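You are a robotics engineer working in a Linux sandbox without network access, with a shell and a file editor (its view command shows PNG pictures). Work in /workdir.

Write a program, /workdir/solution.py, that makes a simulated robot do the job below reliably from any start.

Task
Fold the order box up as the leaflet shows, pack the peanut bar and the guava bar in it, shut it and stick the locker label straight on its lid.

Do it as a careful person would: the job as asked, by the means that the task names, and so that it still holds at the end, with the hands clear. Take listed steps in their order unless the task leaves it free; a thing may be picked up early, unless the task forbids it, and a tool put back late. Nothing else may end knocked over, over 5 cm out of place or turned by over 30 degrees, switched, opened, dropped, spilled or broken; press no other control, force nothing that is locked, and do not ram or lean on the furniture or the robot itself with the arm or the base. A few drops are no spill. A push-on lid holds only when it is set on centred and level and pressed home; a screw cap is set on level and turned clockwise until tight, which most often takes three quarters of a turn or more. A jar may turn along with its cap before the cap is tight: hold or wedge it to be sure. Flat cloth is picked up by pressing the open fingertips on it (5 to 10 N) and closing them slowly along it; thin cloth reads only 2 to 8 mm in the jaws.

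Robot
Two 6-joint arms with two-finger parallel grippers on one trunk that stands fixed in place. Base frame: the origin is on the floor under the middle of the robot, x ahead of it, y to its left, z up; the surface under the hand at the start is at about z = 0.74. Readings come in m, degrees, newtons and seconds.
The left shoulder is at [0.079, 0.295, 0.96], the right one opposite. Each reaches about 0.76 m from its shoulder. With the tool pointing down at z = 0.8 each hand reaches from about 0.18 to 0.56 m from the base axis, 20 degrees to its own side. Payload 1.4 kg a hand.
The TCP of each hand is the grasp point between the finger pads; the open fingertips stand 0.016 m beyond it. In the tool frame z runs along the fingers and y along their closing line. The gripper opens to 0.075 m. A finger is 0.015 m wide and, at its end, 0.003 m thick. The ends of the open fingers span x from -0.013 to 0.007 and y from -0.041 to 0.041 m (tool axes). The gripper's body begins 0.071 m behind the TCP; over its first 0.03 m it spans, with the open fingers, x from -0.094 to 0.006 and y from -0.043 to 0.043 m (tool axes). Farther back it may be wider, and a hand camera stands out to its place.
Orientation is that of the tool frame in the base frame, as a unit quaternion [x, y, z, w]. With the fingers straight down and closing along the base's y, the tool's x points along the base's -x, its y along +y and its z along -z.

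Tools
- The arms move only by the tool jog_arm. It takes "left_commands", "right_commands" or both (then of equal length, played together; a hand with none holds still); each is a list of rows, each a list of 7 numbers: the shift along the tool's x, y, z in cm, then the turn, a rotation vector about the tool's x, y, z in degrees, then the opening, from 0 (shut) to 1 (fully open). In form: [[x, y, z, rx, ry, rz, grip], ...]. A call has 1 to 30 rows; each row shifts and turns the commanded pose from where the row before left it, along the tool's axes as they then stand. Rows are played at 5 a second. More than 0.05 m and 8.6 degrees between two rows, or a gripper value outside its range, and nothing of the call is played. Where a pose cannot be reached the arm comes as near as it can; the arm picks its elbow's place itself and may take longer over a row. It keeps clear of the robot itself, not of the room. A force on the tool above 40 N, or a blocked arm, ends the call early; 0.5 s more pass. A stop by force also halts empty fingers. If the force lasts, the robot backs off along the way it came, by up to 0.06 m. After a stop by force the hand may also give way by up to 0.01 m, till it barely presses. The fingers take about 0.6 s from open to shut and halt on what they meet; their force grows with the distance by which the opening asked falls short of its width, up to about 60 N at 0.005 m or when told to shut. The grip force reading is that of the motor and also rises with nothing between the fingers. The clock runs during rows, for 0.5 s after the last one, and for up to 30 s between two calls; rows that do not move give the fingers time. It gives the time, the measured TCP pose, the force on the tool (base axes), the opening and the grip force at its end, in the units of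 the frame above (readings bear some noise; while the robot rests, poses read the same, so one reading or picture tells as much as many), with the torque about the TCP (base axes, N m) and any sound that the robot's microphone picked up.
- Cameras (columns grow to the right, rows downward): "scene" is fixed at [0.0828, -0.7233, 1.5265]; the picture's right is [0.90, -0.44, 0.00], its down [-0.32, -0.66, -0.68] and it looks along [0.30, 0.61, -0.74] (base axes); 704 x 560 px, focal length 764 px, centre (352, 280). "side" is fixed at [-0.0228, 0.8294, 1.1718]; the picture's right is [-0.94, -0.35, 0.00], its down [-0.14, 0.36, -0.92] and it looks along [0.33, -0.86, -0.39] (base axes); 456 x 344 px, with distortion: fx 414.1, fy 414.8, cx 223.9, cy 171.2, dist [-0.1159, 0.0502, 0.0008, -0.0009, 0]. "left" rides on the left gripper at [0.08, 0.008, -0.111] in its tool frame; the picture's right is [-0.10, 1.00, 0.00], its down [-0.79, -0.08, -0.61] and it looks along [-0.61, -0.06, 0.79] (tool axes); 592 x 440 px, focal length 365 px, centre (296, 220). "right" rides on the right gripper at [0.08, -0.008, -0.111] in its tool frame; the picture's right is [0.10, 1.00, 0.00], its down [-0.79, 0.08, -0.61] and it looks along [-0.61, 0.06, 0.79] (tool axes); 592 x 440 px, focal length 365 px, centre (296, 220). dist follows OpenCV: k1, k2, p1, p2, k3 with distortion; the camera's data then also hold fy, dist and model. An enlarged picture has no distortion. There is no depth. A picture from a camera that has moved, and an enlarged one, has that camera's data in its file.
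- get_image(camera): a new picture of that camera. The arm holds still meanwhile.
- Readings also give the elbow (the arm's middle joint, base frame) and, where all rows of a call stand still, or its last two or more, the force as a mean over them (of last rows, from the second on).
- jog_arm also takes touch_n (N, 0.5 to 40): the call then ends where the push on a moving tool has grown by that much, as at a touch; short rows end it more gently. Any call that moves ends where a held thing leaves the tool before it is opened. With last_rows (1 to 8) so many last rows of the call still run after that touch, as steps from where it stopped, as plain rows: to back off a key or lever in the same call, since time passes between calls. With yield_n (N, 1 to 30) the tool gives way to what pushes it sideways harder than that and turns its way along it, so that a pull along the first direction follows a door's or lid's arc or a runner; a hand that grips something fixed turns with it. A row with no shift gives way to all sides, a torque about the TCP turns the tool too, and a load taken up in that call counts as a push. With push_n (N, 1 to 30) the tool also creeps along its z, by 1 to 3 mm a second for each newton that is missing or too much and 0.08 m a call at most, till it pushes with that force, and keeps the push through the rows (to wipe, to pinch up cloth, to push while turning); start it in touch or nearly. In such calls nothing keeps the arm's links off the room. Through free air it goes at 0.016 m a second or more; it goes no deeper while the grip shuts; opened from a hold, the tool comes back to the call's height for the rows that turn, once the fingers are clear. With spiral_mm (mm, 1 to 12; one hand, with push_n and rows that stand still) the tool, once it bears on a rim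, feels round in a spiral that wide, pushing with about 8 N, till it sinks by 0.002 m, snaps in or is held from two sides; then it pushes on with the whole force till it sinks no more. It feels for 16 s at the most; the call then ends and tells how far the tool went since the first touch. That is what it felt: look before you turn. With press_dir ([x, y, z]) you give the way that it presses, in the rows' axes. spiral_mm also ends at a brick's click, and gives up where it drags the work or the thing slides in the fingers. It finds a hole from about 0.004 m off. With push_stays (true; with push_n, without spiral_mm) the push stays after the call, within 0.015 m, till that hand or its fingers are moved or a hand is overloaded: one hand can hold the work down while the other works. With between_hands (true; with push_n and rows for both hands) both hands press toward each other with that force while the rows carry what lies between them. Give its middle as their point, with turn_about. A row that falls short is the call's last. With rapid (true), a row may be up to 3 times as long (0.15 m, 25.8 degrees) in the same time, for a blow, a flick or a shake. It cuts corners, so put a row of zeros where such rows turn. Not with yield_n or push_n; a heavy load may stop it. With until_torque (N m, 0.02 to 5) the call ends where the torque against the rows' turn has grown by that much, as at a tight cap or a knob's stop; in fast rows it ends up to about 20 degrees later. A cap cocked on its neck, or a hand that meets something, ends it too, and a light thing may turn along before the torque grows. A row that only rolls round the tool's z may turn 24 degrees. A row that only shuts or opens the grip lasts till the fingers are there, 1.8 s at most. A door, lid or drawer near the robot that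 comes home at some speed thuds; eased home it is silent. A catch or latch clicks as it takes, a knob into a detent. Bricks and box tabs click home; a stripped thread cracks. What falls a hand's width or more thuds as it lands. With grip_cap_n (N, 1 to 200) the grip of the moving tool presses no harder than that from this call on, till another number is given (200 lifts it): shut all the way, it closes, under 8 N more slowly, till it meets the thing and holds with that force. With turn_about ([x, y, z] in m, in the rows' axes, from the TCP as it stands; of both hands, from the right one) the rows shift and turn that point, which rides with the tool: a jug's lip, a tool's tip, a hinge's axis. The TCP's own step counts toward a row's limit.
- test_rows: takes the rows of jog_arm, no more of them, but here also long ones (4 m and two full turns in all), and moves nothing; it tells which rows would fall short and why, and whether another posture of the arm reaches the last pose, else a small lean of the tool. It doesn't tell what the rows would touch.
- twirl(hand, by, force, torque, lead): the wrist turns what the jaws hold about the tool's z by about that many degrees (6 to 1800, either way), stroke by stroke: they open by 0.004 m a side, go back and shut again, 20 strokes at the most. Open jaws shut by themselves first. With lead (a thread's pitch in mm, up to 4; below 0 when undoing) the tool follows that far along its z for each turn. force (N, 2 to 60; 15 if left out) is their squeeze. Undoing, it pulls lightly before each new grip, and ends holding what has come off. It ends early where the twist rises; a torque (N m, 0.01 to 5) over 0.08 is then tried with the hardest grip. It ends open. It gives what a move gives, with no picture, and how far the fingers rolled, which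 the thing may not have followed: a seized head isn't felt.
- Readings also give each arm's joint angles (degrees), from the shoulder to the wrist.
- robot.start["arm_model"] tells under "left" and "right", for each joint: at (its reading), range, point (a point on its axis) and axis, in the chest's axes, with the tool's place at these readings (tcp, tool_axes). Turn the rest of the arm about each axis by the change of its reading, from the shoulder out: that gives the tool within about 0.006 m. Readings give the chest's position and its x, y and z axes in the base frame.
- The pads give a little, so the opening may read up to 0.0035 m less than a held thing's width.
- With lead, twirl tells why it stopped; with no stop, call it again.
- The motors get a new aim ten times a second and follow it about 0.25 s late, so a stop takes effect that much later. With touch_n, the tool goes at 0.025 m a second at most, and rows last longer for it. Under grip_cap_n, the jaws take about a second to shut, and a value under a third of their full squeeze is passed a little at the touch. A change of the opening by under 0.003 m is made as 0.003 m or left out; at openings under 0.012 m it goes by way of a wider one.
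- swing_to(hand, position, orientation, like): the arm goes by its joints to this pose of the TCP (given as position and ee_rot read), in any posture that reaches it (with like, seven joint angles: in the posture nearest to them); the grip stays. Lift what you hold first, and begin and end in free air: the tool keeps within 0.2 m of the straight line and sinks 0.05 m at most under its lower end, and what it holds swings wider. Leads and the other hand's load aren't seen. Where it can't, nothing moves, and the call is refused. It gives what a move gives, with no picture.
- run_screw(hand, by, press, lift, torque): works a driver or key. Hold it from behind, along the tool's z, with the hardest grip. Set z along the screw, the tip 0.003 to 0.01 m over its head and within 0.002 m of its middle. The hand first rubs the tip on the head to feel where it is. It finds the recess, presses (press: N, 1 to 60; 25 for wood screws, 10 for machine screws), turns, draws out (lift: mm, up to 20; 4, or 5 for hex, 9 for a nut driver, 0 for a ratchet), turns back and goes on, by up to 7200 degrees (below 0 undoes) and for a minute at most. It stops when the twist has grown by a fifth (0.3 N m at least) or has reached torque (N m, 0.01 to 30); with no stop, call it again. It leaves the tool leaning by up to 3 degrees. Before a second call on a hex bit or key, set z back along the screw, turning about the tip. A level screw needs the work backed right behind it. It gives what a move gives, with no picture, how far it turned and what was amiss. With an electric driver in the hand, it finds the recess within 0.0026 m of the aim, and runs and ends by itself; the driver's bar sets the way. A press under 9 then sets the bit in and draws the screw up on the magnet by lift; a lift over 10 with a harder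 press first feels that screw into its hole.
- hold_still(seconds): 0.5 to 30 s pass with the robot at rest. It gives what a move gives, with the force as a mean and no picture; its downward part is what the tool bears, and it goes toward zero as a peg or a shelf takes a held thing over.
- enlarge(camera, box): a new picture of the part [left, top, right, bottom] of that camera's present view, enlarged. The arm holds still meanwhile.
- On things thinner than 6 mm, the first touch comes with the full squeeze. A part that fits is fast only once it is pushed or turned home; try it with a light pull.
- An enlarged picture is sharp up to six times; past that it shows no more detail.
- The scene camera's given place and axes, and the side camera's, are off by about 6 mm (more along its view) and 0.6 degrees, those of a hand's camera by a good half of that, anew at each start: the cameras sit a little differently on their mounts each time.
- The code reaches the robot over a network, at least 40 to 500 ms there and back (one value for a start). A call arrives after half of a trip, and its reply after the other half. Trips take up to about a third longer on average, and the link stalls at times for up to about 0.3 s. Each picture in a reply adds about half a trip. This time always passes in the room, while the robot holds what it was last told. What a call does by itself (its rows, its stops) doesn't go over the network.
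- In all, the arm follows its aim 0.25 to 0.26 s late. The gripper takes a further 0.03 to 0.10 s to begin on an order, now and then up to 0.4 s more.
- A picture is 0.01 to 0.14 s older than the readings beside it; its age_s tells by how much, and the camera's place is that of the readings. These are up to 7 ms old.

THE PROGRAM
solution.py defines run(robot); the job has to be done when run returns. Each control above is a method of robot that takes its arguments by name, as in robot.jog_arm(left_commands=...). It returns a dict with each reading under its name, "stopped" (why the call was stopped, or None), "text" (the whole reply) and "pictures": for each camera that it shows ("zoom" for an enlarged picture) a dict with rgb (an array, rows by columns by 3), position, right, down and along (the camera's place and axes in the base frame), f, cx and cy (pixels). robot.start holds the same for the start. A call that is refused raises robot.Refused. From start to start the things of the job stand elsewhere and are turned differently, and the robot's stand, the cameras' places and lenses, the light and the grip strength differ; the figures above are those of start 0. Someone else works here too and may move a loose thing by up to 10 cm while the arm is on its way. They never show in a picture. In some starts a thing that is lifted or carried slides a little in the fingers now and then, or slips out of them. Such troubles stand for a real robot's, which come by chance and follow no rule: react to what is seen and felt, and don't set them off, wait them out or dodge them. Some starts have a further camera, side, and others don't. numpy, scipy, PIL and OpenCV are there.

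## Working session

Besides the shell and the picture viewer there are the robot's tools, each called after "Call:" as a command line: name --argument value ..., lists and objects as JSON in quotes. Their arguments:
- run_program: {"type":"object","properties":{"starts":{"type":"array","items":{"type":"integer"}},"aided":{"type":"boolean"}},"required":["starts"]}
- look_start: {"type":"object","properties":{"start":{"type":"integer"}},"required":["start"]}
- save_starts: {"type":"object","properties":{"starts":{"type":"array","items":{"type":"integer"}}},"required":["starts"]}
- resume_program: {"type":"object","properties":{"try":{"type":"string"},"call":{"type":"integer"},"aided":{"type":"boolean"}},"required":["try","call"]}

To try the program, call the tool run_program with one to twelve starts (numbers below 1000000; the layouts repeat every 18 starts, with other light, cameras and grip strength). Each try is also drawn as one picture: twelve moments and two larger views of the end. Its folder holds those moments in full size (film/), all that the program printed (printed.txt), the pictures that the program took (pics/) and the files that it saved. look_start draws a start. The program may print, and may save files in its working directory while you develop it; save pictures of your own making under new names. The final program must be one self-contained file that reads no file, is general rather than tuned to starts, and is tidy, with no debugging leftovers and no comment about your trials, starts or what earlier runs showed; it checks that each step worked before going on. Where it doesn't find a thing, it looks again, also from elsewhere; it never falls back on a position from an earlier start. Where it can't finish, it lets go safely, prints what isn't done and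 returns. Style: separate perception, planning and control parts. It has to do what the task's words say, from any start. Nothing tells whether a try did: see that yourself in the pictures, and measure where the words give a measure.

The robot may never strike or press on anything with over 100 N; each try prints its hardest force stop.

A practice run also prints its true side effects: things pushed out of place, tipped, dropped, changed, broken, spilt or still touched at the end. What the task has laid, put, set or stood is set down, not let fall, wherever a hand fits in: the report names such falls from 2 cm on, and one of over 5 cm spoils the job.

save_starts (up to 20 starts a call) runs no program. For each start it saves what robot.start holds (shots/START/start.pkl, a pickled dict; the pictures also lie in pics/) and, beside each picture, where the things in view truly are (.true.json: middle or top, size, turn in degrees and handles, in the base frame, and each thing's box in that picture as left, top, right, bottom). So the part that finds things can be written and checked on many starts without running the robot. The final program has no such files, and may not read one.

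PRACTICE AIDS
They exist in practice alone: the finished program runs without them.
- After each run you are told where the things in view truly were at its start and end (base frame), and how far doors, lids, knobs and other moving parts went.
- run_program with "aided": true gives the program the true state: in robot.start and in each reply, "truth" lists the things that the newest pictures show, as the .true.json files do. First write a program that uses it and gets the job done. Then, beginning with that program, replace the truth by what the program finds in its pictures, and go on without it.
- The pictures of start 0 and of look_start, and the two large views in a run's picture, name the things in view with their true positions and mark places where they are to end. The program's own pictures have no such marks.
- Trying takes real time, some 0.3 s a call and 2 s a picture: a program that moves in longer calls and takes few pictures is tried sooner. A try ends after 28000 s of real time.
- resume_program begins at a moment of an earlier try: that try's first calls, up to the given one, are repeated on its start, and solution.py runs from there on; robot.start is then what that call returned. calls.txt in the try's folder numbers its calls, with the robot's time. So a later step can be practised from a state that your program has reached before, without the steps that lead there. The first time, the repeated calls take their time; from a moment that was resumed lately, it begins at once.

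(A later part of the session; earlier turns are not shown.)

```bash
cd /workdir && cat src/f0_poses.py src/f1_moves.py
```

```text
DOWN = np.diag([-1.0, 1.0, -1.0])


def hand(heading, lean=(0.0, 0.0)):
    """A hand's orientation: its body lies toward the heading from its fingers, and its wrist
    leans by so many degrees toward x and y."""
    return rotvec(np.radians([-lean[1], lean[0], 0.0])) @ rot(Z, heading) @ DOWN


def leans(*sizes, count=8):
    return [size * np.array([cos(a), sin(a)]) for size in sizes for a in np.arange(count if size else 1) * 360 / count]


def standing(R, point, opening=0.0):
    """The tip pose above a point at which the lowest corner of the fingers is at its height."""
    return pose(R, point + Z * (max(-0.006 * R[2, 0], 0.006 * R[2, 0]) + (opening / 2 + 0.003) * abs(R[2, 1])))
class Hinge:
    """A crease as it stands in the room. Angle 0 is in line with the parent panel."""

    def __init__(self, world, name, **moved):
        panel = PANELS[name]
        frame = world.frames(**moved).get(panel.parent, world.box)
        self.name, self.pivot = name, apply(frame, panel.pivot)
        self.axis, self.outward, self.up = (frame[:3, :3] @ d for d in (panel.axis, panel.outward, Z))
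        self.moment = world.crease_strength * np.ptp(panel.outline @ panel.axis)

    def ray(self, angle):
        return cos(angle) * self.outward + sin(angle) * self.up

    def point(self, along, radius, angle, above=0.0):
        return self.pivot + (along * self.axis + radius * self.ray(angle) + above * self.ray(angle + 90)) * MM

    def resistance(self, angle, radius):
        """The force with which the crease is bent on, at this angle and radius."""
        return self.moment / (radius * MM) * self.ray(angle + 90)


def astride(hinge, angle, flip, slant=0.0):
    """A hand that points down a panel at this angle with a finger on either face, leaning by
    the slant along the crease. Flip tells which finger is on the upper face."""
    y, z = flip * hinge.ray(angle + 90), -cos(slant) * hinge.ray(angle) - sin(slant) * hinge.axis
    return np.column_stack([np.cross(y, z), y, z])


def drawn_back(tip, by):
    return tip @ pose(p=(0.0, 0.0, -by))


@dataclass
class OuterFinger:
    """An open hand over a panel's free edge that works it with the pad of its outer finger.
    The tilt is the hand's lean away from the crease; lengths are in mm."""
    hinge: Hinge
    width: float
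    along: float
    flip: int
    slant: float = 0.0

    def step(self, point, tilt, opening, **more):
        R = astride(self.hinge, 90 - tilt, self.flip, self.slant)
        return Step(shifted(standing(R, point), self.flip * R[:, 1] * opening * MM / 2), opening * MM, **more)

    def bite(self, angle, press=7.0):
        """The fingertip comes down beside the flat panel, bears against its cut edge and
        carries that up until the crease has given; it then lets the panel down again."""
        hinge = self.hinge

        def at(beyond, lifted=0.0, above=-2.0, **more):
            return self.step(hinge.point(self.along, self.width + beyond, lifted, above), 7, 55, **more)

        def carrying(lifted, effort, force=press):
            push = effort * hinge.resistance(lifted, self.width) - force * hinge.ray(lifted)
            return at(-1, lifted, push=push, angles={hinge.name: lifted}, pace=0.007)

        return [at(8, above=30), at(8, above=8, exact=True), at(7, push=-2.5 * Z, pace=0.003),
                at(0, push=-1.5 * Z - 9 * hinge.outward), at(-1, push=-1.5 * Z - 9 * hinge.outward),
                at(-1, push=-1.5 * Z - press * hinge.outward),
                *(carrying(a, min(1.2, a / 12)) for a in span(3, angle, 11)),
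                carrying(angle / 2, 0.3, press / 2), carrying(angle / 3, 0, 0), at(10, angle / 3, check=True)]

    def under(self, angle, tilt, overlap, opening, effort=1.0, press=0.0, clear=0.0, **more):
        """The finger behind the panel at this angle, reaching past its edge by the overlap."""
        hinge, radius = self.hinge, self.width
        if angle < 90 - tilt:
            point = hinge.point(self.along, radius, angle, -1.5) - overlap * MM * hinge.ray(90 - tilt)
        else:
            radius -= overlap
            point = hinge.point(self.along, radius, angle, -1.5)
        push = effort * hinge.resistance(angle, radius) - press * hinge.ray(angle)
        return self.step(point + clear * MM * hinge.outward, tilt, opening, push=push, angles={hinge.name: angle}, **more)


def press_holds(world, spots, force=18.0):
    """Ways to press the box down at any of the spots (box frame, mm). A spot that also has a
    direction is pressed with open fingers that stand apart that way."""
    moves, tipped = [], world.angles["bottom"]
    for spot in spots:
        level = {"bottom": 0.0, "back": world.angles["back"] + tipped} if tipped > 4 and spot[0] < 56 else {}
        if len(spot) == 3:
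            opening, hands = 0.0, [hand(*way) for way in product(range(-150, 180, 30), leans(0, 20, 35, 48))]
        else:
            opening, hands = 0.06, [world.box[:3, :3] @ rot(Z, spot[3] + turn) @ hand(0, (lean, 0))
                                    for turn, lean in product((90, -90), range(-40, 41, 10))]
        for R in hands:
            tip = standing(R, apply(world.box, np.array(spot[:3]) * MM), opening)
            steps = [Step(shifted(tip, 0.04 * Z), opening), Step(shifted(tip, 0.004 * Z), opening),
                     Step(tip, opening, pace=0.003), Step(tip, opening, -force * Z, level)]
            moves += [Move(side, steps, 1.3 * (1 - R[2, 2] ** 2), spot) for side in SIDES]
    return moves


def carried(world, name, grip, states, pace=0.008):
    """The steps of a hand that pinches a panel while the creases go through these states."""
    held = inv(world.frames(**grip.angles)[name]) @ grip.tip
    return [Step(world.frames(**state)[name] @ held, 0.0, angles=state, pace=pace) for state in states]


def first_folds(world, goal):
    """Ways to break both wall creases while the back wall is held down: the bottom is tipped up
    by the front wall's edge, then the front wall is pinched and bent as the bottom goes down.
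    Without the hold, the hand then takes the box to the goal."""
    hinge, moves = Hinge(world, "bottom"), []
    for side, along, flip in product(SIDES, (-70, -50, -30, 30, 50, 70), (1, -1)):
        finger = OuterFinger(hinge, 171.8, along, flip)
        if -0.015 < hinge.point(along, finger.width, 0)[0] - world.table_edge < 0.022:
            continue
        steps = finger.bite(34)
        steps += [finger.under(7, 10, 18, 55, 0, clear=10), finger.under(7, 10, 18, 55, 0, 3),
                  finger.under(20, 14, 18, 55, 0.5, 3), finger.under(35, 22, 20, 50, 1, 2),
                  finger.under(55, 35, 26, 30), finger.under(55, 35, 26, 3), finger.under(55, 35, 26, 0)]
        states = [{"bottom": tipped, "front": bent}
                  for tipped, bent in ((55, 0), (68, 0), (55, 15), (35, 45), (15, 75), (15, 85), (25, 65), (35, 50))]
        folds = carried(world, "front", steps[-2], states)
        folds[1].dwell = folds[5].dwell = 5.0
        folds[-1].check = True
        held = inv(world.frames(**states[-1])["front"]) @ folds[-1].tip
        tipped, level = {"bottom": 15.0, "front": 50.0, "back": 15.0}, {"bottom": 0.0, "front": 62.0, "back": 30.0}
        steps += folds
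        for share, state in ((0.1, tipped), (0.5, {**level, "bottom": 4.0}), (1.0, level)):
            box = blend(world.box, goal, share)
            steps.append(Step(panel_frames(state, box)["front"] @ held, angles=state, box=box))
        steps += [replace(steps[-1], opening=0.04), Step(drawn_back(steps[-1].tip, 0.04), 0.04, angles={**level, "front": 47.0}, box=goal)]
        moves.append(Move(side, steps, (along / 80) ** 2, (along, flip)))
    return moves


def finger_hull(opening=0.0):
    """Points along the edges of the two fingers, from the tip pose."""
    depth = np.arange(0, 66, 4.0)
    thick = np.interp(depth, [0, 25, 65], [3, 7, 24]) + opening / MM / 2
    return MM * np.vstack([np.column_stack([x + 0 * depth, s * thick, -depth])
                           for x in (6, -6 - 0.73 * depth) for s in (1, -1)])


FINGER_END = finger_hull()[finger_hull()[:, 2] == 0]


def against(frame, name, tip, away, face=-1):
    """The tip pose, backed away just so far that shut fingers stay off the panel's lower (-1) or
    upper face; and the point of the blank at which they then touch it."""
    corners = cv2.convexHull(PANELS[name].outline[:, :2].astype(np.float32))[:, 0]
    edges = np.roll(corners, -1, axis=0) - corners
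    inward = np.column_stack([-edges[:, 1], edges[:, 0]])
    shifts = np.outer(np.arange(0, 0.05, 0.001), away)
    hull = apply(inv(frame) @ tip, finger_hull()) + (shifts @ frame[:3, :3])[:, None]
    covered = (hull[..., :2] @ inward.T >= (corners * inward).sum(axis=1)).all(axis=-1)
    sunk = np.where(covered, CARD / 2 - face * hull[..., 2], -1.0)
    free = np.argmin(np.r_[sunk.max(axis=1)[:-1] > 0, False])
    last = max(free - 1, 0)
    return shifted(tip, shifts[free]), hull[last, sunk[last] > sunk[last].max() - 0.002].mean(axis=0)


def pushing(world, hinge, R, along, radius, angle, effort=1.0, clear=0.0, face=-1, **more):
    """The step at which shut fingers bear on a panel at this angle, at about this radius."""
    away = face * hinge.ray(max(angle, 90) + 90)
    tip = standing(R, hinge.point(along, radius * min(1.0, 0.3 + angle / 100), angle))
    tip = against(world.frames(**{hinge.name: angle})[hinge.name], hinge.name, tip, away, face)[0]
    return Step(shifted(tip, clear * MM * away), 0.0, -face * effort * hinge.resistance(angle, radius), {hinge.name: angle}, **more)


SETTING = 9.0  # seconds in which a crease that is held bent loses what it will of its spring
KEPT = 0.6  # the share of its angle that it keeps after that


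def span(start, end, stride):
    return np.linspace(start, end, int(abs(end - start) / stride) + 2)


def there_and_back(start, goal, stride=20, end=None):
    """The angles through which a crease is bent and let back, the share of its strength with
    which it resists at each, and whether that is the goal."""
    out, home = span(start, goal, stride), span(goal, end or KEPT * goal - 8, 1.5 * stride)[1:]
    efforts = np.r_[np.minimum(1, (out - start) / max(12, 0.6 * start)), (home - home[-1]) / (goal - home[-1]) * 0.7]
    return list(zip(np.r_[out, home], efforts, np.r_[out, home] == goal))


UPRIGHT = 88.5  # the side walls roll in only if the front and back walls are within a few degrees of this
EARS_LANDED = 135.0  # a wall's angle from which on its flat ears bear on the side panels


def front_wall_folds(world, goal):
    hinge, moves, course = Hinge(world, "front"), [], there_and_back(world.angles["front"], goal, end=82)
    for heading, lean, along in product(range(-180, 180, 30), product((-12, -25), (-25, 0, 25)), (-40, 40)):
        R = world.box[:3, :3] @ hand(heading, lean)
        first, last = (pushing(world, hinge, R, along, 45, course[i][0], 0, 12) for i in (0, -1))
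        last.angles = {"front": UPRIGHT}
        steps = [Step(shifted(first.tip, 0.045 * Z)), first]
        steps += [pushing(world, hinge, R, along, 45, angle, effort, check=is_goal) for angle, effort, is_goal in course]
        steps += [last, replace(last, tip=shifted(last.tip, 0.04 * Z))]
        moves += [Move(side, steps, 0.0, (heading, lean, along)) for side in SIDES]
    return moves


def back_wall_folds(world, goal):
    """Ways to swing the back wall over by the lid, which is still stiff on it: shut fingers come from
    the side and get behind the tuck flap. Once the ears have landed, they slide down onto the wall itself."""
    hinge, moves, course = Hinge(world, "back"), [], there_and_back(world.angles["back"], goal, end=82)
    states = [{"back": angle, "lid": world.angles["lid"] + 7 * effort} for angle, effort, _ in course]
    frames = [world.frames(**state)["tuck"] for state in states]
    for side, heading, ahead in product(SIDES, range(-150, 180, 30), (0, 15, 30, 42)):
        steps, cost = [], 0.0
        for (angle, effort, is_goal), state, frame in zip(course, states, frames):
            lean = (-ahead * (1 - angle / 180), SIGN[side] * np.interp(angle, [30, 90, 140], [60, 50, 40]))
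            tip = pose(world.box[:3, :3] @ hand(heading, lean), apply(frame, [0.245, SIGN[side] * 0.042, 0]))
            step = Step(against(frame, "tuck", tip, -frame[:3, 2])[0], 0.0, effort * hinge.resistance(angle, 188), state, 0.015)
            down = [step] + [replace(step, tip=standing(tip[:3, :3], hinge.point(-SIGN[side] * 30, radius, angle - 2, -6)),
                                     push=hinge.resistance(angle, radius)) for radius in (150, 100, 48) if angle >= EARS_LANDED]
            steps += down[:-1] + [replace(down[-1], check=is_goal)] + down[-2::-1]
            cost = max(cost, (gap(tip, step.tip)[0] / 0.03) ** 2)
        first, last = (shifted(steps[i].tip, -0.015 * frames[i][:3, 2]) for i in (0, -1))
        aside = 0.055 * SIGN[side] * world.box[:3, 1]
        steps = ([Step(shifted(first, aside + 0.02 * Z)), Step(shifted(first, 0.8 * aside)), Step(first)] + steps
                 + [Step(tip, angles={"back": UPRIGHT}, pace=0.015) for tip in (last, shifted(last, aside))])
        moves.append(Move(side, steps, cost, (heading, ahead)))
    return moves


def wall_press(world, name, step, force, lead=0.0):
    """From a step at which the fingers bear on a wall, that at which they press it on from where it now is."""
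    hinge, angle = Hinge(world, name), world.angles[name] + lead
    point = apply(turn_about(hinge.pivot, hinge.axis, angle - step.angles[name]), step.tip[:3, 3])
    ears = {"%s %s ear" % (side, name): min(0.0, 2.2 * (EARS_LANDED + 2 - angle)) for side in SIDES}
    return Step(pose(step.tip[:3, :3], point), 0.0, force * hinge.ray(angle + 100), {name: angle, **ears})


# The left hand's heading and lean as it sweeps an ear from 0 to 150 degrees, clear of lid and wing
EAR_SWEEPS = {"front": [(60, -12, 0), (45, -18, 0), (30, -20, 8), (15, -20, 16), (15, -20, 24), (15, -14, 24), (15, -12, 24)],
              "back": [(0, -18, 48), (0, -26, 45), (0, -35, 35), (0, -35, 32), (-10, -32, 30), (-25, -32, 16), (-35, -32, 12)]}


def ear_folds(world, name, goal):
    """Ways to sweep an ear round its upright crease with shut fingers; at the back they pass under the wing."""
    side, wall, _ = name.split()
    rear, mirror = (1.0 if wall == "back" else -1.0), SIGN[side]
    course, moves = there_and_back(world.angles[name], goal, 22), []
    states = [{name: angle, wall: np.interp(angle, [0, 25, 90, 150], [world.angles[wall], 90, 87, 74])} for angle, _, _ in course]
    frames = [world.frames(**state)[name] for state in states]
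    for turn, upright in product((0, -15, 15), (0, 8)):
        steps = []
        for (angle, effort, is_goal), state, frame in zip(course, states, frames):
            heading, ahead, out = (np.interp(angle, np.linspace(0, 150, 7), column) for column in zip(*EAR_SWEEPS[wall]))
            R = world.box[:3, :3] @ hand(mirror * (heading + turn), (ahead + upright, mirror * out))
            point = apply(frame, [rear * 0.066, mirror * 0.09, 0]) + 0.038 * unit(mirror * frame[:3, 1] * [1, 1, 0])
            point[2] = TABLE + 0.012
            tip = against(frame, name, standing(R, point), -unit(frame[:3, 2] * [1, 1, 0]))[0]
            steps.append(Step(tip, 0.0, 1.3 * effort * frame[:3, 2], state, dwell=is_goal * SETTING))
        first, last = (shifted(steps[i].tip, -0.012 * frames[i][:3, 2] * [1, 1, 0]) for i in (0, -1))
        clear = 0.035 * (Z + mirror * world.box[:3, 1])
        steps = [Step(shifted(first, clear)), Step(first, exact=True)] + steps
        rest = {**{ear: world.angles[ear] for ear in side_panels(side)[3:]}, wall: 80.0, name: KEPT * goal}
        steps += [Step(tip, angles=rest) for tip in (last, shifted(last, clear))]
        moves.append(Move(side, steps, abs(turn) / 30 + upright / 16, (turn, upright)))
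    return moves


def side_lifts(world, side):
    hinge = Hinge(world, side + " outer")
    moves = []
    for flip, slant in product((1, -1), (-15, 0, 15)):
        finger = OuterFinger(hinge, 121.8, 0.0, flip, slant)
        steps = finger.bite(11, 5.0)
        steps += [finger.step(hinge.point(0, 121.8 + beyond, 0, above), 25, 55, push=push, pace=0.004)
                  for beyond, above, push in ((10, 6, 0 * Z), (8, -2, -2 * Z), (-10, -2, -Z - 5 * hinge.outward), (-14, 5, -1 * hinge.outward))]
        steps += [finger.under(a, 30, 22, 55, e) for a, e in ((25, 1), (45, 1), (65, 1), (45, 0.5), (25, 0))]
        steps += [finger.under(25, 30, 22, 55, 0, clear=30)]
        moves.append(Move(side, steps + [replace(steps[-1], tip=shifted(steps[-1].tip, 0.03 * Z))], (slant / 10) ** 2, (flip, slant)))
    return moves


def side_rolls(world, side):
    """Ways to stand an outer wall up with shut fingers and to roll its inner wall over with one of
    them, while the other comes down behind the outer wall; at last they pinch the two together."""
    outer, top, inner = (side + part for part in (" outer", " top", " inner"))
    hinge, moves = Hinge(world, outer), []
    for flip, ahead, along in product((1, -1), (0, 12, 24), (-10, 0)):
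        def facing(tilt):
            return astride(hinge, 90 - tilt, flip, -SIGN[side] * ahead)

        def rising(angle, clear=0.0):
            away = -hinge.ray(angle + 90)
            tip = pose(facing(np.interp(angle, [15, 90], [45, 20])), hinge.point(SIGN[side] * along, 104, angle))
            tip = against(world.frames(**{outer: angle})[inner], inner, tip, unit(away + hinge.outward))[0]
            return Step(shifted(tip, clear * hinge.outward), 0.0, hinge.resistance(angle, 110) * (not clear), {outer: angle}, 0.012)

        def rolling(over, down, radius, backing, inward=0.0, **more):
            state = {outer: 90.0, top: over, inner: down}
            frame, R = world.frames(**state)[inner], facing(np.interp(over + down, [0, 100, 160], [20, 18, 0]))
            pad = apply(frame, [along * MM, SIGN[side] * (158.1 + radius) * MM, -CARD / 2])
            pad = pad + 0.003 * max(cos(over + down), 0) * hinge.outward
            opening = max(0.0, backing * MM - (pad - hinge.pivot) @ hinge.outward) / abs(R[:, 1] @ hinge.outward)
            push = hinge.moment / (radius * MM) * frame[:3, 2]
            if inward:
                push = push * Z - inward * hinge.outward
            return Step(shifted(standing(R, pad), -flip * R[:, 1] * opening / 2), opening, push, state, 0.005, **more)

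        def closing(height, opening, press):
            point = hinge.point(SIGN[side] * along, 2 - opening / 2, 0, height)
            return Step(standing(facing(0), point), opening * MM, -press * Z - 1.5 * hinge.outward,
                        {outer: 90.0, top: 82.0, inner: 108.0 - opening}, 0.005)

        start = max(world.angles[outer], 14)
        first = rising(start, 0.025)
        steps = [Step(shifted(first.tip, 0.03 * Z)), first] + [rising(angle) for angle in span(start, 92, 20)]
        steps += [rolling(20, 10, 36, -10), rolling(50, 10, 30, 10), rolling(85, 15, 26, 20), rolling(90, 30, 25, 2, 3, dwell=8.0)]
        steps += [closing(25, 38, 4), closing(1.5, 38, 4), closing(1.5, 28, 1), closing(1.5, 18, 0), closing(3, 10, 0)]
        low = closing(1.5, 10, 0).tip
        high = shifted(low, 0.009 * Z)
        steps += [Step(high, 0.014), Step(high, squeeze=6.0), Step(high, push=-5 * Z), Step(low, push=-12 * Z, pace=0.002), Step(low),
                  Step(low, 0.03, squeeze=FULL_GRIP), Step(shifted(low, 0.07 * Z), 0.03)]
        moves.append(Move(side, steps, (ahead / 40) ** 2, (flip, ahead, along)))
    return moves


def top_presses(world, side):
    """Ways to press on a side wall's top, so that its tabs go all the way into their slots."""
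    moves = []
    for back in (10, 18):
        R = world.box[:3, :3] @ hand(-90 * SIGN[side], (-back, 0))
        tip = standing(R, apply(world.box, [-0.012, SIGN[side] * 0.087, 0.0596]))
        above, home = Step(shifted(tip, 0.025 * Z)), dict.fromkeys(side_panels(side), 90.0)
        steps = [above, Step(shifted(tip, 0.006 * Z), exact=True), Step(tip, pace=0.003), Step(tip, 0.0, -16 * Z, home, dwell=1.0)]
        moves.append(Move(side, steps + [Step(tip), above], back / 20, back))
    return moves
```

```bash
cd /workdir && cat src/d_plan.py src/b_model.py
```

```text
# ==============================================================================================
# PLANNING: the room that arms and things take up, and the choice among ways to make a move
# ==============================================================================================

def chain_of_balls(a, b, count):
    return np.linspace(a, b, count) / 1000


FINGER_BALLS = np.vstack([chain_of_balls((3, 1.5, 12, 3), (0, 3, -10, 6), 3),
                          chain_of_balls((-3, 1.5, 12, 3), (-17, 3, -11, 6), 3),
                          chain_of_balls((-2, 5, -22, 8), (-7, 12, -52, 13), 3),
                          chain_of_balls((-22, 5, -23, 8), (-42, 10, -52, 13), 3),
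                          chain_of_balls((-25, 12, -54, 13), (-80, 8, -62, 12), 3)])
HAND_BALLS = np.vstack([chain_of_balls((x, -30, -77, 17), (x, 30, -77, 17), 3) for x in (-80, -44, -9)]
                       + [chain_of_balls((-44, 0, -105, 32), (-44, 0, -180, 32), 4),
                          chain_of_balls((-80, 0, -100, 15), (-80, 0, -100, 15), 1),
                          chain_of_balls((0, 0, -122, 9), (65, 0, -122, 9), 5)])
CAMERA_BALL = np.array([0.088, 0.009, -0.122, 0.019])
LINK_BALLS = {3: np.vstack([chain_of_balls((74, 0, 58, 34), (74, 0, 76, 34), 2),
                            chain_of_balls((7, 0, 0, 50), (52, 0, 70, 32), 3)]),
              2: chain_of_balls((58, 0, 59, 36), (247, 0, 64, 46), 6),
              1: chain_of_balls((0, 0, 140, 45), (-10, 0, 305, 80), 4)}
FINGERS = 2 * len(FINGER_BALLS)  # the first balls of an arm cover its fingers,
FINGER_ENDS = 12  # and the first of those the fingers' ends
HAND = FINGERS + len(HAND_BALLS) + 1


def arm_balls(chain, q, opening):
    """The middles and radii of balls that cover an arm, for any number of postures."""
    frames = chain.frames(q)
    mirror = np.tile([[1, 1, 1, 1], [1, -1, 1, 1]], (len(FINGER_BALLS), 1))
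    hand = np.vstack([np.repeat(FINGER_BALLS, 2, axis=0) * mirror, HAND_BALLS, CAMERA_BALL * [1, SIGN[chain.side], 1, 1]])
    spread = np.zeros((HAND, 3))
    spread[:FINGERS, 1] = mirror[:, 1] / 2
    middles = [apply(frames[-1] @ TIP_TO_TCP, hand[:, :3] + np.asarray(opening)[..., None, None] * spread)]
    middles += [apply(frames[link], balls[:, :3]) for link, balls in LINK_BALLS.items()]
    radii = np.concatenate([hand[:, 3]] + [balls[:, 3] for balls in LINK_BALLS.values()])
    return np.concatenate(middles, axis=-2).astype(np.float32), radii.astype(np.float32)


def ball_gaps(a, b):
    """For each posture in a, the least room between its balls and any of those in b."""
    here, there = a[0].reshape(-1, 3), b[0].reshape(-1, 3)
    squares = (here ** 2).sum(1)[:, None] + (there ** 2).sum(1) - 2 * here @ there.T
    room = (np.sqrt(np.abs(squares)) - np.resize(b[1], len(there))).min(axis=1)
    return (room.reshape(a[0].shape[:-1]) - a[1]).min(axis=-1)


SHELF = Block(pose(p=(SHELF_FRONT - 0.12, 0.0, SHELF_TOP - 0.1)), np.array([0.12, 0.49, 0.1]), 0.03, 6.0)
SHOULDERS = {side: Block(pose(p=ARM_BASE[side] + [0.01, 0, -0.01]), np.array([0.05, 0.05, 0.06]), 0.03, 6.0)
             for side in SIDES}
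ARM_BERTH = 0.035
LEAST_ROOM = 0.008  # nearer to itself than this, the robot cuts a move short


def panel_block(name, frame):
    outline = PANELS[name].outline
    low, high = outline.min(axis=0), outline.max(axis=0)
    if name.endswith("wing"):
        low = low + [0.015, 0, 0]
    weight = {"ear": 0.7, "tuck": 1.0, "wing": 4.0}.get(name.split()[-1], 1.5)
    return Block(frame @ pose(p=(low + high) / 2), (high - low) / 2 + [0, 0, CARD / 2], 0.012, weight)


def crowding(room, berth):
    return np.maximum(0, 1 - room / berth) ** 2


@dataclass
class Step:
    """A waypoint of the fingertips."""
    tip: np.ndarray
    opening: float = 0.0
    push: np.ndarray = field(default_factory=lambda: np.zeros(3))  # the force that they exert there
    angles: dict = field(default_factory=dict)  # the creases that have moved by then
    pace: float = 0.008  # the way covered in one row
    exact: bool = False  # whether the arm is trimmed onto this step before it goes on
    dwell: float = 0.0  # the seconds for which it then waits, so that a crease sets
    tracked: bool = False  # whether what the load takes from this step is made up in the next
    squeeze: float = 0.0  # if given, the fingers take their opening at rest, and from then on grip no harder than this
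    check: bool = False  # whether the move goes on from here only once the outcome has been checked
    box: np.ndarray = None  # where the box is by then, if it is taken along


@dataclass
class Move:
    side: str
    steps: list
    cost: float = 0.0
    note: object = None
    pinches: list = None  # the panels between the fingers of a hand that holds the box


class Planner:
    def __init__(self, world, arms):
        self.world, self.arms = world, arms
        self.random = np.random.default_rng(0)

    def obstacles(self, step):
        world = self.world
        blocks = dict(world.blocks(), shelf=SHELF)
        if world.box is not None:
            frames = panel_frames({**world.angles, **step.angles}, world.box if step.box is None else step.box)
            blocks.update({name: panel_block(name, frame) for name, frame in frames.items()})
        return blocks

    def gaps(self, balls, step, touched):
        """The room that each posture leaves to each obstacle at a step. Fingers may meet the touched ones,
        and their ends may come close to whatever lies flat."""
        gaps = {"table": (balls[0][..., FINGER_ENDS:, 2] - balls[1][FINGER_ENDS:]).min(axis=-1) - TABLE}
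        blocks = {"table": Block(np.eye(4), np.zeros(3), 0.012)}
        for name, block in self.obstacles(step).items():
            flat = block.frame[2, 3] + np.abs(block.frame[2, :3]) @ block.half < TABLE + 0.006
            if not flat:
                blocks[name] = block
                gaps[name] = block.gaps(balls)[..., FINGER_ENDS if touched is None else FINGERS * (name in touched):].min(axis=-1)
        return gaps, blocks

    def as_read(self, side, q, pushes=None):
        """The joint angles that the robot reads in true postures, or that it is asked for to push there."""
        lead = 0.0 if pushes is None else np.einsum("...i,...ij", pushes, AS_BUILT[side].give(q))
        return q - self.arms[side].model.offsets + lead

    def own_room(self, side, q, openings, pushes=None):
        """The room between each posture and the robot's stand, as the robot itself reckons it."""
        balls = arm_balls(AS_BUILT[side], self.as_read(side, q, pushes), openings)
        return np.minimum(SHELF.gaps(balls).min(axis=-1), SHOULDERS[side].gaps(balls)[..., :HAND].min(axis=-1))

    def costs(self, side, tips, openings, pushes, steps, touched):
        """How cramped each row of tip poses is, apart from the other arm; and its joint angles."""
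        chain = self.arms[side].chain
        q = chain.inverse(tips)
        margin = np.minimum(joint_margin(self.as_read(side, q)), joint_margin(self.as_read(side, q, pushes)) + 3).min(axis=1)
        steady = np.nan_to_num(np.abs(np.diff(q, axis=1, prepend=q[:, :1]))).max(axis=(1, 2)) < 120
        able = np.flatnonzero((margin > 0) & steady)
        costs = np.full(len(tips), np.inf)
        if len(able):
            openings = np.broadcast_to(openings, q.shape[:2])[able]
            middles, radii = arm_balls(chain, q[able], openings)
            worst = {}
            for i, step in enumerate(steps):
                gaps, blocks = self.gaps((middles[:, min(i, middles.shape[1] - 1)], radii), step, touched)
                for name, block in blocks.items():
                    worst[name] = np.maximum(worst.get(name, 0), block.weight * crowding(gaps[name], block.berth))
            own = self.own_room(side, q[able], openings, pushes[able]).min(axis=1)
            total = sum(worst.values()) + 1.5 * crowding(margin[able], 12.0) + 6 * crowding(own, 0.025)
            costs[able] = np.where(own > LEAST_ROOM, total, np.inf)
        return costs, q

    def ranked(self, moves, touched):
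        """The moves that can be made, cheapest first, each with its joint angles."""
        found = []
        for side in SIDES:
            own = [move for move in moves if move.side == side]
            if own:
                tips = np.array([[step.tip for step in move.steps] for move in own])
                openings = np.array([[step.opening for step in move.steps] for move in own])
                pushes = np.array([[step.push for step in move.steps] for move in own])
                costs, q = self.costs(side, tips, openings, pushes, own[0].steps, touched)
                found += [(replace(m, cost=m.cost + c), j) for m, c, j in zip(own, costs, q) if np.isfinite(c)]
        if not found:
            raise Failure("no arm reaches there")
        return sorted(found, key=lambda entry: entry[0].cost)

    def between_arms(self, side, q, openings, other_q, other_openings, pushes=None, other_pushes=None):
        """The cost of each posture of one arm beside all the given postures of the other."""
        other = OTHER[side]
        true = ball_gaps(arm_balls(self.arms[side].chain, q, openings),
                         arm_balls(self.arms[other].chain, other_q, other_openings))
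        read = ball_gaps(arm_balls(AS_BUILT[side], self.as_read(side, q), openings),
                         arm_balls(AS_BUILT[other], self.as_read(other, other_q), other_openings))
        if pushes is not None:
            read = np.minimum(read, ball_gaps(arm_balls(AS_BUILT[side], self.as_read(side, q, pushes), openings),
                                              arm_balls(AS_BUILT[other], self.as_read(other, other_q, other_pushes), other_openings)))
        return 6 * crowding(np.minimum(true, read), ARM_BERTH) + 20 * (read < LEAST_ROOM)

    def best(self, moves, touched, limit=np.inf):
        move = self.ranked(moves, touched)[0][0]
        if move.cost > limit:
            raise Failure("there is no room for the hand")
        return move

    def best_beside(self, moves, touched, other):
        """The best move that keeps clear of the other hand's."""
        other_q = self.arms[other.side].chain.inverse(np.array([step.tip for step in other.steps]))

        def cost(entry):
            openings, other_openings = (np.array([step.opening for step in move.steps]) for move in (entry[0], other))
            return entry[0].cost + self.between_arms(entry[0].side, entry[1], openings, other_q, other_openings).max()

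        return min(self.ranked(moves, touched)[:40], key=cost)[0]

    def best_with_hold(self, moves, touched, holds):
        """The best move together with a way for the other hand to hold the box down meanwhile."""
        ranked, best = self.ranked(moves, touched), None
        for side in SIDES:
            own = [entry for entry in ranked if entry[0].side == side][:25]
            options = [hold for hold in holds if hold.side != side]
            if not own or not options or own[0][0].cost > ranked[0][0].cost + 3:
                continue
            states = options[0].steps[-1:] + [step for step in own[0][0].steps if step.angles and step.box is None]
            tips = np.array([hold.steps[-1].tip for hold in options])
            spans = np.array([hold.steps[-1].opening for hold in options])
            pushes = np.array([[hold.steps[-1].push] for hold in options])
            costs, q = self.costs(OTHER[side], tips[:, None], spans[:, None], pushes, states, options[0].pinches)
            costs += [hold.cost for hold in options]
            fair = np.argsort(costs)[:min(150, np.isfinite(costs).sum())]
            for move, joints in own:
                if not len(fair) or (best and move.cost + costs[fair[0]] >= best[0]):
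                    break
                twist = np.max([np.abs(np.cross(s.tip[:3, 3] - tips[fair, :3, 3], s.push)[:, 2]) for s in move.steps], 0)
                total = move.cost + costs[fair] + (twist / (0.35 + 3 * spans[fair])) ** 4 + self.between_arms(
                    OTHER[side], q[fair, 0], spans[fair], joints, np.array([step.opening for step in move.steps]),
                    options[0].steps[-1].push, np.array([step.push for step in move.steps]))
                if best is None or total.min() < best[0]:
                    best = (total.min(), move, options[fair[total.argmin()]])
        if best is None:
            raise Failure("the box can't be held there")
        return replace(best[1], cost=best[0]), best[2]

    def way(self, side, goal, opening, load=None):
        """Tip poses that lead through free air from where the arm is aimed to the goal."""
        arm, other = self.arms[side], self.arms[OTHER[side]]
        ends = arm.chain.inverse(np.array([arm.aim, goal]))
        if np.isnan(ends).any():
            raise Failure("out of the arm's reach")
        s = np.linspace(0, 1, 25)[:, None]
        bends = np.hstack([6.75 * s * (1 - s) ** 2, 6.75 * s ** 2 * (1 - s)])
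        straight = arm.chain.forward(ends[0] + s * (ends[1] - ends[0]))
        length = np.linalg.norm(np.diff(straight[:, :3, 3], axis=0), axis=1).sum()
        best, reach = (np.inf, np.zeros((2, 3)), None), min(0.06, 0.01 + length / 3)
        detours = np.array([[Z * a, Z * b] for a, b in ((0, 0), (1, 1), (2, 0.3), (0.3, 2), (2, 2))]) * reach * 0.6
        for _ in range(5):
            q = arm.chain.inverse(shifted(straight, bends @ detours))
            for detour, path in zip(detours, q):
                cost = 4 * np.linalg.norm(detour, axis=1).sum()
                if cost < best[0] and joint_margin(self.as_read(side, path[2:-2])).min() > -2:
                    cost += self._way_cost(side, path[1:-1], opening, other, load)
                    best = min(best, (cost, detour, path), key=lambda entry: entry[0])
            if best[0] - 4 * np.linalg.norm(best[1], axis=1).sum() < 0.4:
                break
            detours = best[1] + reach * self.random.normal(size=(14, 2, 3)) * 0.7
        if best[2] is None:
            raise Failure("no free way for the arm")
        return best[2], best[0]

    def _way_cost(self, side, path, opening, other, load):
        chain = self.arms[side].chain
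        balls = arm_balls(chain, path, opening)
        if load is not None:
            balls = (np.concatenate([balls[0], apply(chain.forward(path), load[:, :3])], axis=1),
                     np.concatenate([balls[1], load[:, 3]]))
        gaps, blocks = self.gaps(balls, Step(None), ())
        gaps["table"] = balls[0][..., 2].min(axis=-1) - TABLE - 0.012
        costs = sum(2 * block.weight * crowding(gaps[name], block.berth + 0.006) for name, block in blocks.items())
        costs += 10 * crowding(self.own_room(side, path, opening), 0.03)
        return (costs + self.between_arms(side, path, opening, other.true_joints, other.opening)).sum() / 2
# ----------------------------------------------------------------------------------------------
# The order box: rigid panels on creases. Its frame lies in the middle of the bottom panel,
# with x toward the lid, y to the left and z up.
# ----------------------------------------------------------------------------------------------

CARD = 0.003  # thickness of the board


class Panel:
    """A panel as it lies in the flat blank. Corners are in mm; a third entry marks that the
    edge from that corner on is a crease and not a cut."""

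    def __init__(self, parent, pivot, axis, corners, holes=()):
        self.parent = parent
        self.pivot = np.array([pivot[0], pivot[1], 0.0]) / 1000
        self.axis = np.asarray(axis, float)
        self.outline = np.array([[c[0], c[1], 0.0] for c in corners]) / 1000
        self.holes = [np.array([[c[0], c[1], 0.0] for c in hole]) / 1000 for hole in holes]
        self.edges = np.vstack([self._sample(self.outline, [len(c) == 2 for c in corners], 1.0)]
                               + [self._sample(hole, [True] * len(hole), -1.0) for hole in self.holes])
        self.outward = np.cross(Z, self.axis)

    @staticmethod
    def _sample(loop, is_cut, outward, spacing=0.004):
        """Rows of a point on the edge, the way out of the panel there, and whether the edge is cut."""
        following, rows = np.roll(loop, -1, axis=0), []
        outward *= np.sign(np.cross(loop, following)[:, 2].sum())
        for a, b, cut in zip(loop, following, is_cut):
            count = int(np.linalg.norm(b - a) / spacing + 0.1)
            rows += [[*(a + (i + 0.5) / count * (b - a)), *(outward * np.cross(unit(b - a), Z)), cut] for i in range(count)]
        return rows


def make_panels():
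    c = "crease"
    notch = [(-115.3 + 10.5 * np.sin(a), 10.5 * np.cos(a)) for a in np.linspace(0, np.pi, 7)]
    corner = [(255 + 22 * np.sin(a), 55.7 + 22 * np.cos(a)) for a in np.linspace(0, np.pi / 2, 6)]
    slots = [[(a * 18, b * 84.6), (a * 42, b * 84.6), (a * 42, b * 89), (a * 18, b * 89)]
             for a in (1, -1) for b in (1, -1)]
    panels = {
        "bottom": Panel("table", (56.5, 0), Y,
                        [(56.5, 93.2, c), (-56.5, 93.2, c), (-56.5, -93.2, c), (56.5, -93.2, c)], slots),
        "front": Panel("bottom", (-56.5, 0), Y,
                       [(-56.5, 90, c), (-115.3, 90)] + notch + [(-115.3, -90, c), (-56.5, -90, c)]),
        "back": Panel("table", (56.5, 0), -Y, [(56.5, 90, c), (114.2, 90, c), (114.2, -90, c), (56.5, -90, c)]),
        "lid": Panel("back", (114.2, 0), -Y, [(114.2, 82, c), (223.6, 82, c), (223.6, -82, c), (114.2, -82, c)]),
        "tuck": Panel("lid", (223.6, 0), -Y,
                      [(223.6, 77.7)] + corner + [(u, -v) for u, v in corner[::-1]] + [(223.6, -77.7, c)]),
    }
    ear = [(113, 90), (111.1, 118.2), (96.9, 143), (64, 143), (59.5, 138.4), (59.5, 90, c)]
    wing = [(218.8, 82), (201.5, 131.5), (164, 131.5), (149, 122.8), (137, 113.8), (126.2, 103), (120, 92.4),
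            (118, 82, c)]
    inner = [(54.3, 158.1), (51, 215), (41, 215), (39, 218.3), (21, 218.3), (19, 215)]
    inner += [(-u, v) for u, v in inner[:0:-1]] + [(-54.3, 158.1, c)]
    outer = [(58.3, 93.2), (58.3, 151.3, c), (-58.3, 151.3), (-58.3, 93.2, c)]
    top = [(54.5, 151.3), (54.5, 158.1, c), (-54.5, 158.1), (-54.5, 151.3, c)]
    for side, s in SIGN.items():
        def mirrored(corners, along=1.0):
            return [(along * p[0], s * p[1]) + tuple(p[2:]) for p in corners]
        panels[side + " front ear"] = Panel("front", (0, s * 90), s * X, mirrored(ear, -1.0))
        panels[side + " back ear"] = Panel("back", (0, s * 90), s * X, mirrored(ear))
        panels[side + " wing"] = Panel("lid", (0, s * 82), s * X, mirrored(wing))
        panels[side + " outer"] = Panel("bottom", (0, s * 93.2), s * X, mirrored(outer))
        panels[side + " top"] = Panel(side + " outer", (0, s * 151.3), s * X, mirrored(top))
        panels[side + " inner"] = Panel(side + " top", (0, s * 158.1), s * X, mirrored(inner))
    return panels


PANELS = make_panels()


def side_panels(side):
    return [side + part for part in (" outer", " top", " inner", " front ear", " back ear")]


def bend_range(name):
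    """The least and the greatest angle that a crease takes."""
    return {"bottom": (0, 90), "ear": (-60, 135), "outer": (0, 90.5), "top": (0, 95), "inner": (0, 110), "lid": (-14, 91.5)}.get(
        name.split()[-1], (0, 165))


def panel_frames(angles, box=np.eye(4)):
    """For each panel, the pose that carries its points in the flat blank to where they are.
    The bottom's angle, like the back wall's, is that by which it is tipped up about the crease between them."""
    frames = {}
    for name, panel in PANELS.items():
        frames[name] = frames.get(panel.parent, box) @ turn_about(panel.pivot, panel.axis, angles.get(name, 0.0))
    return frames
```

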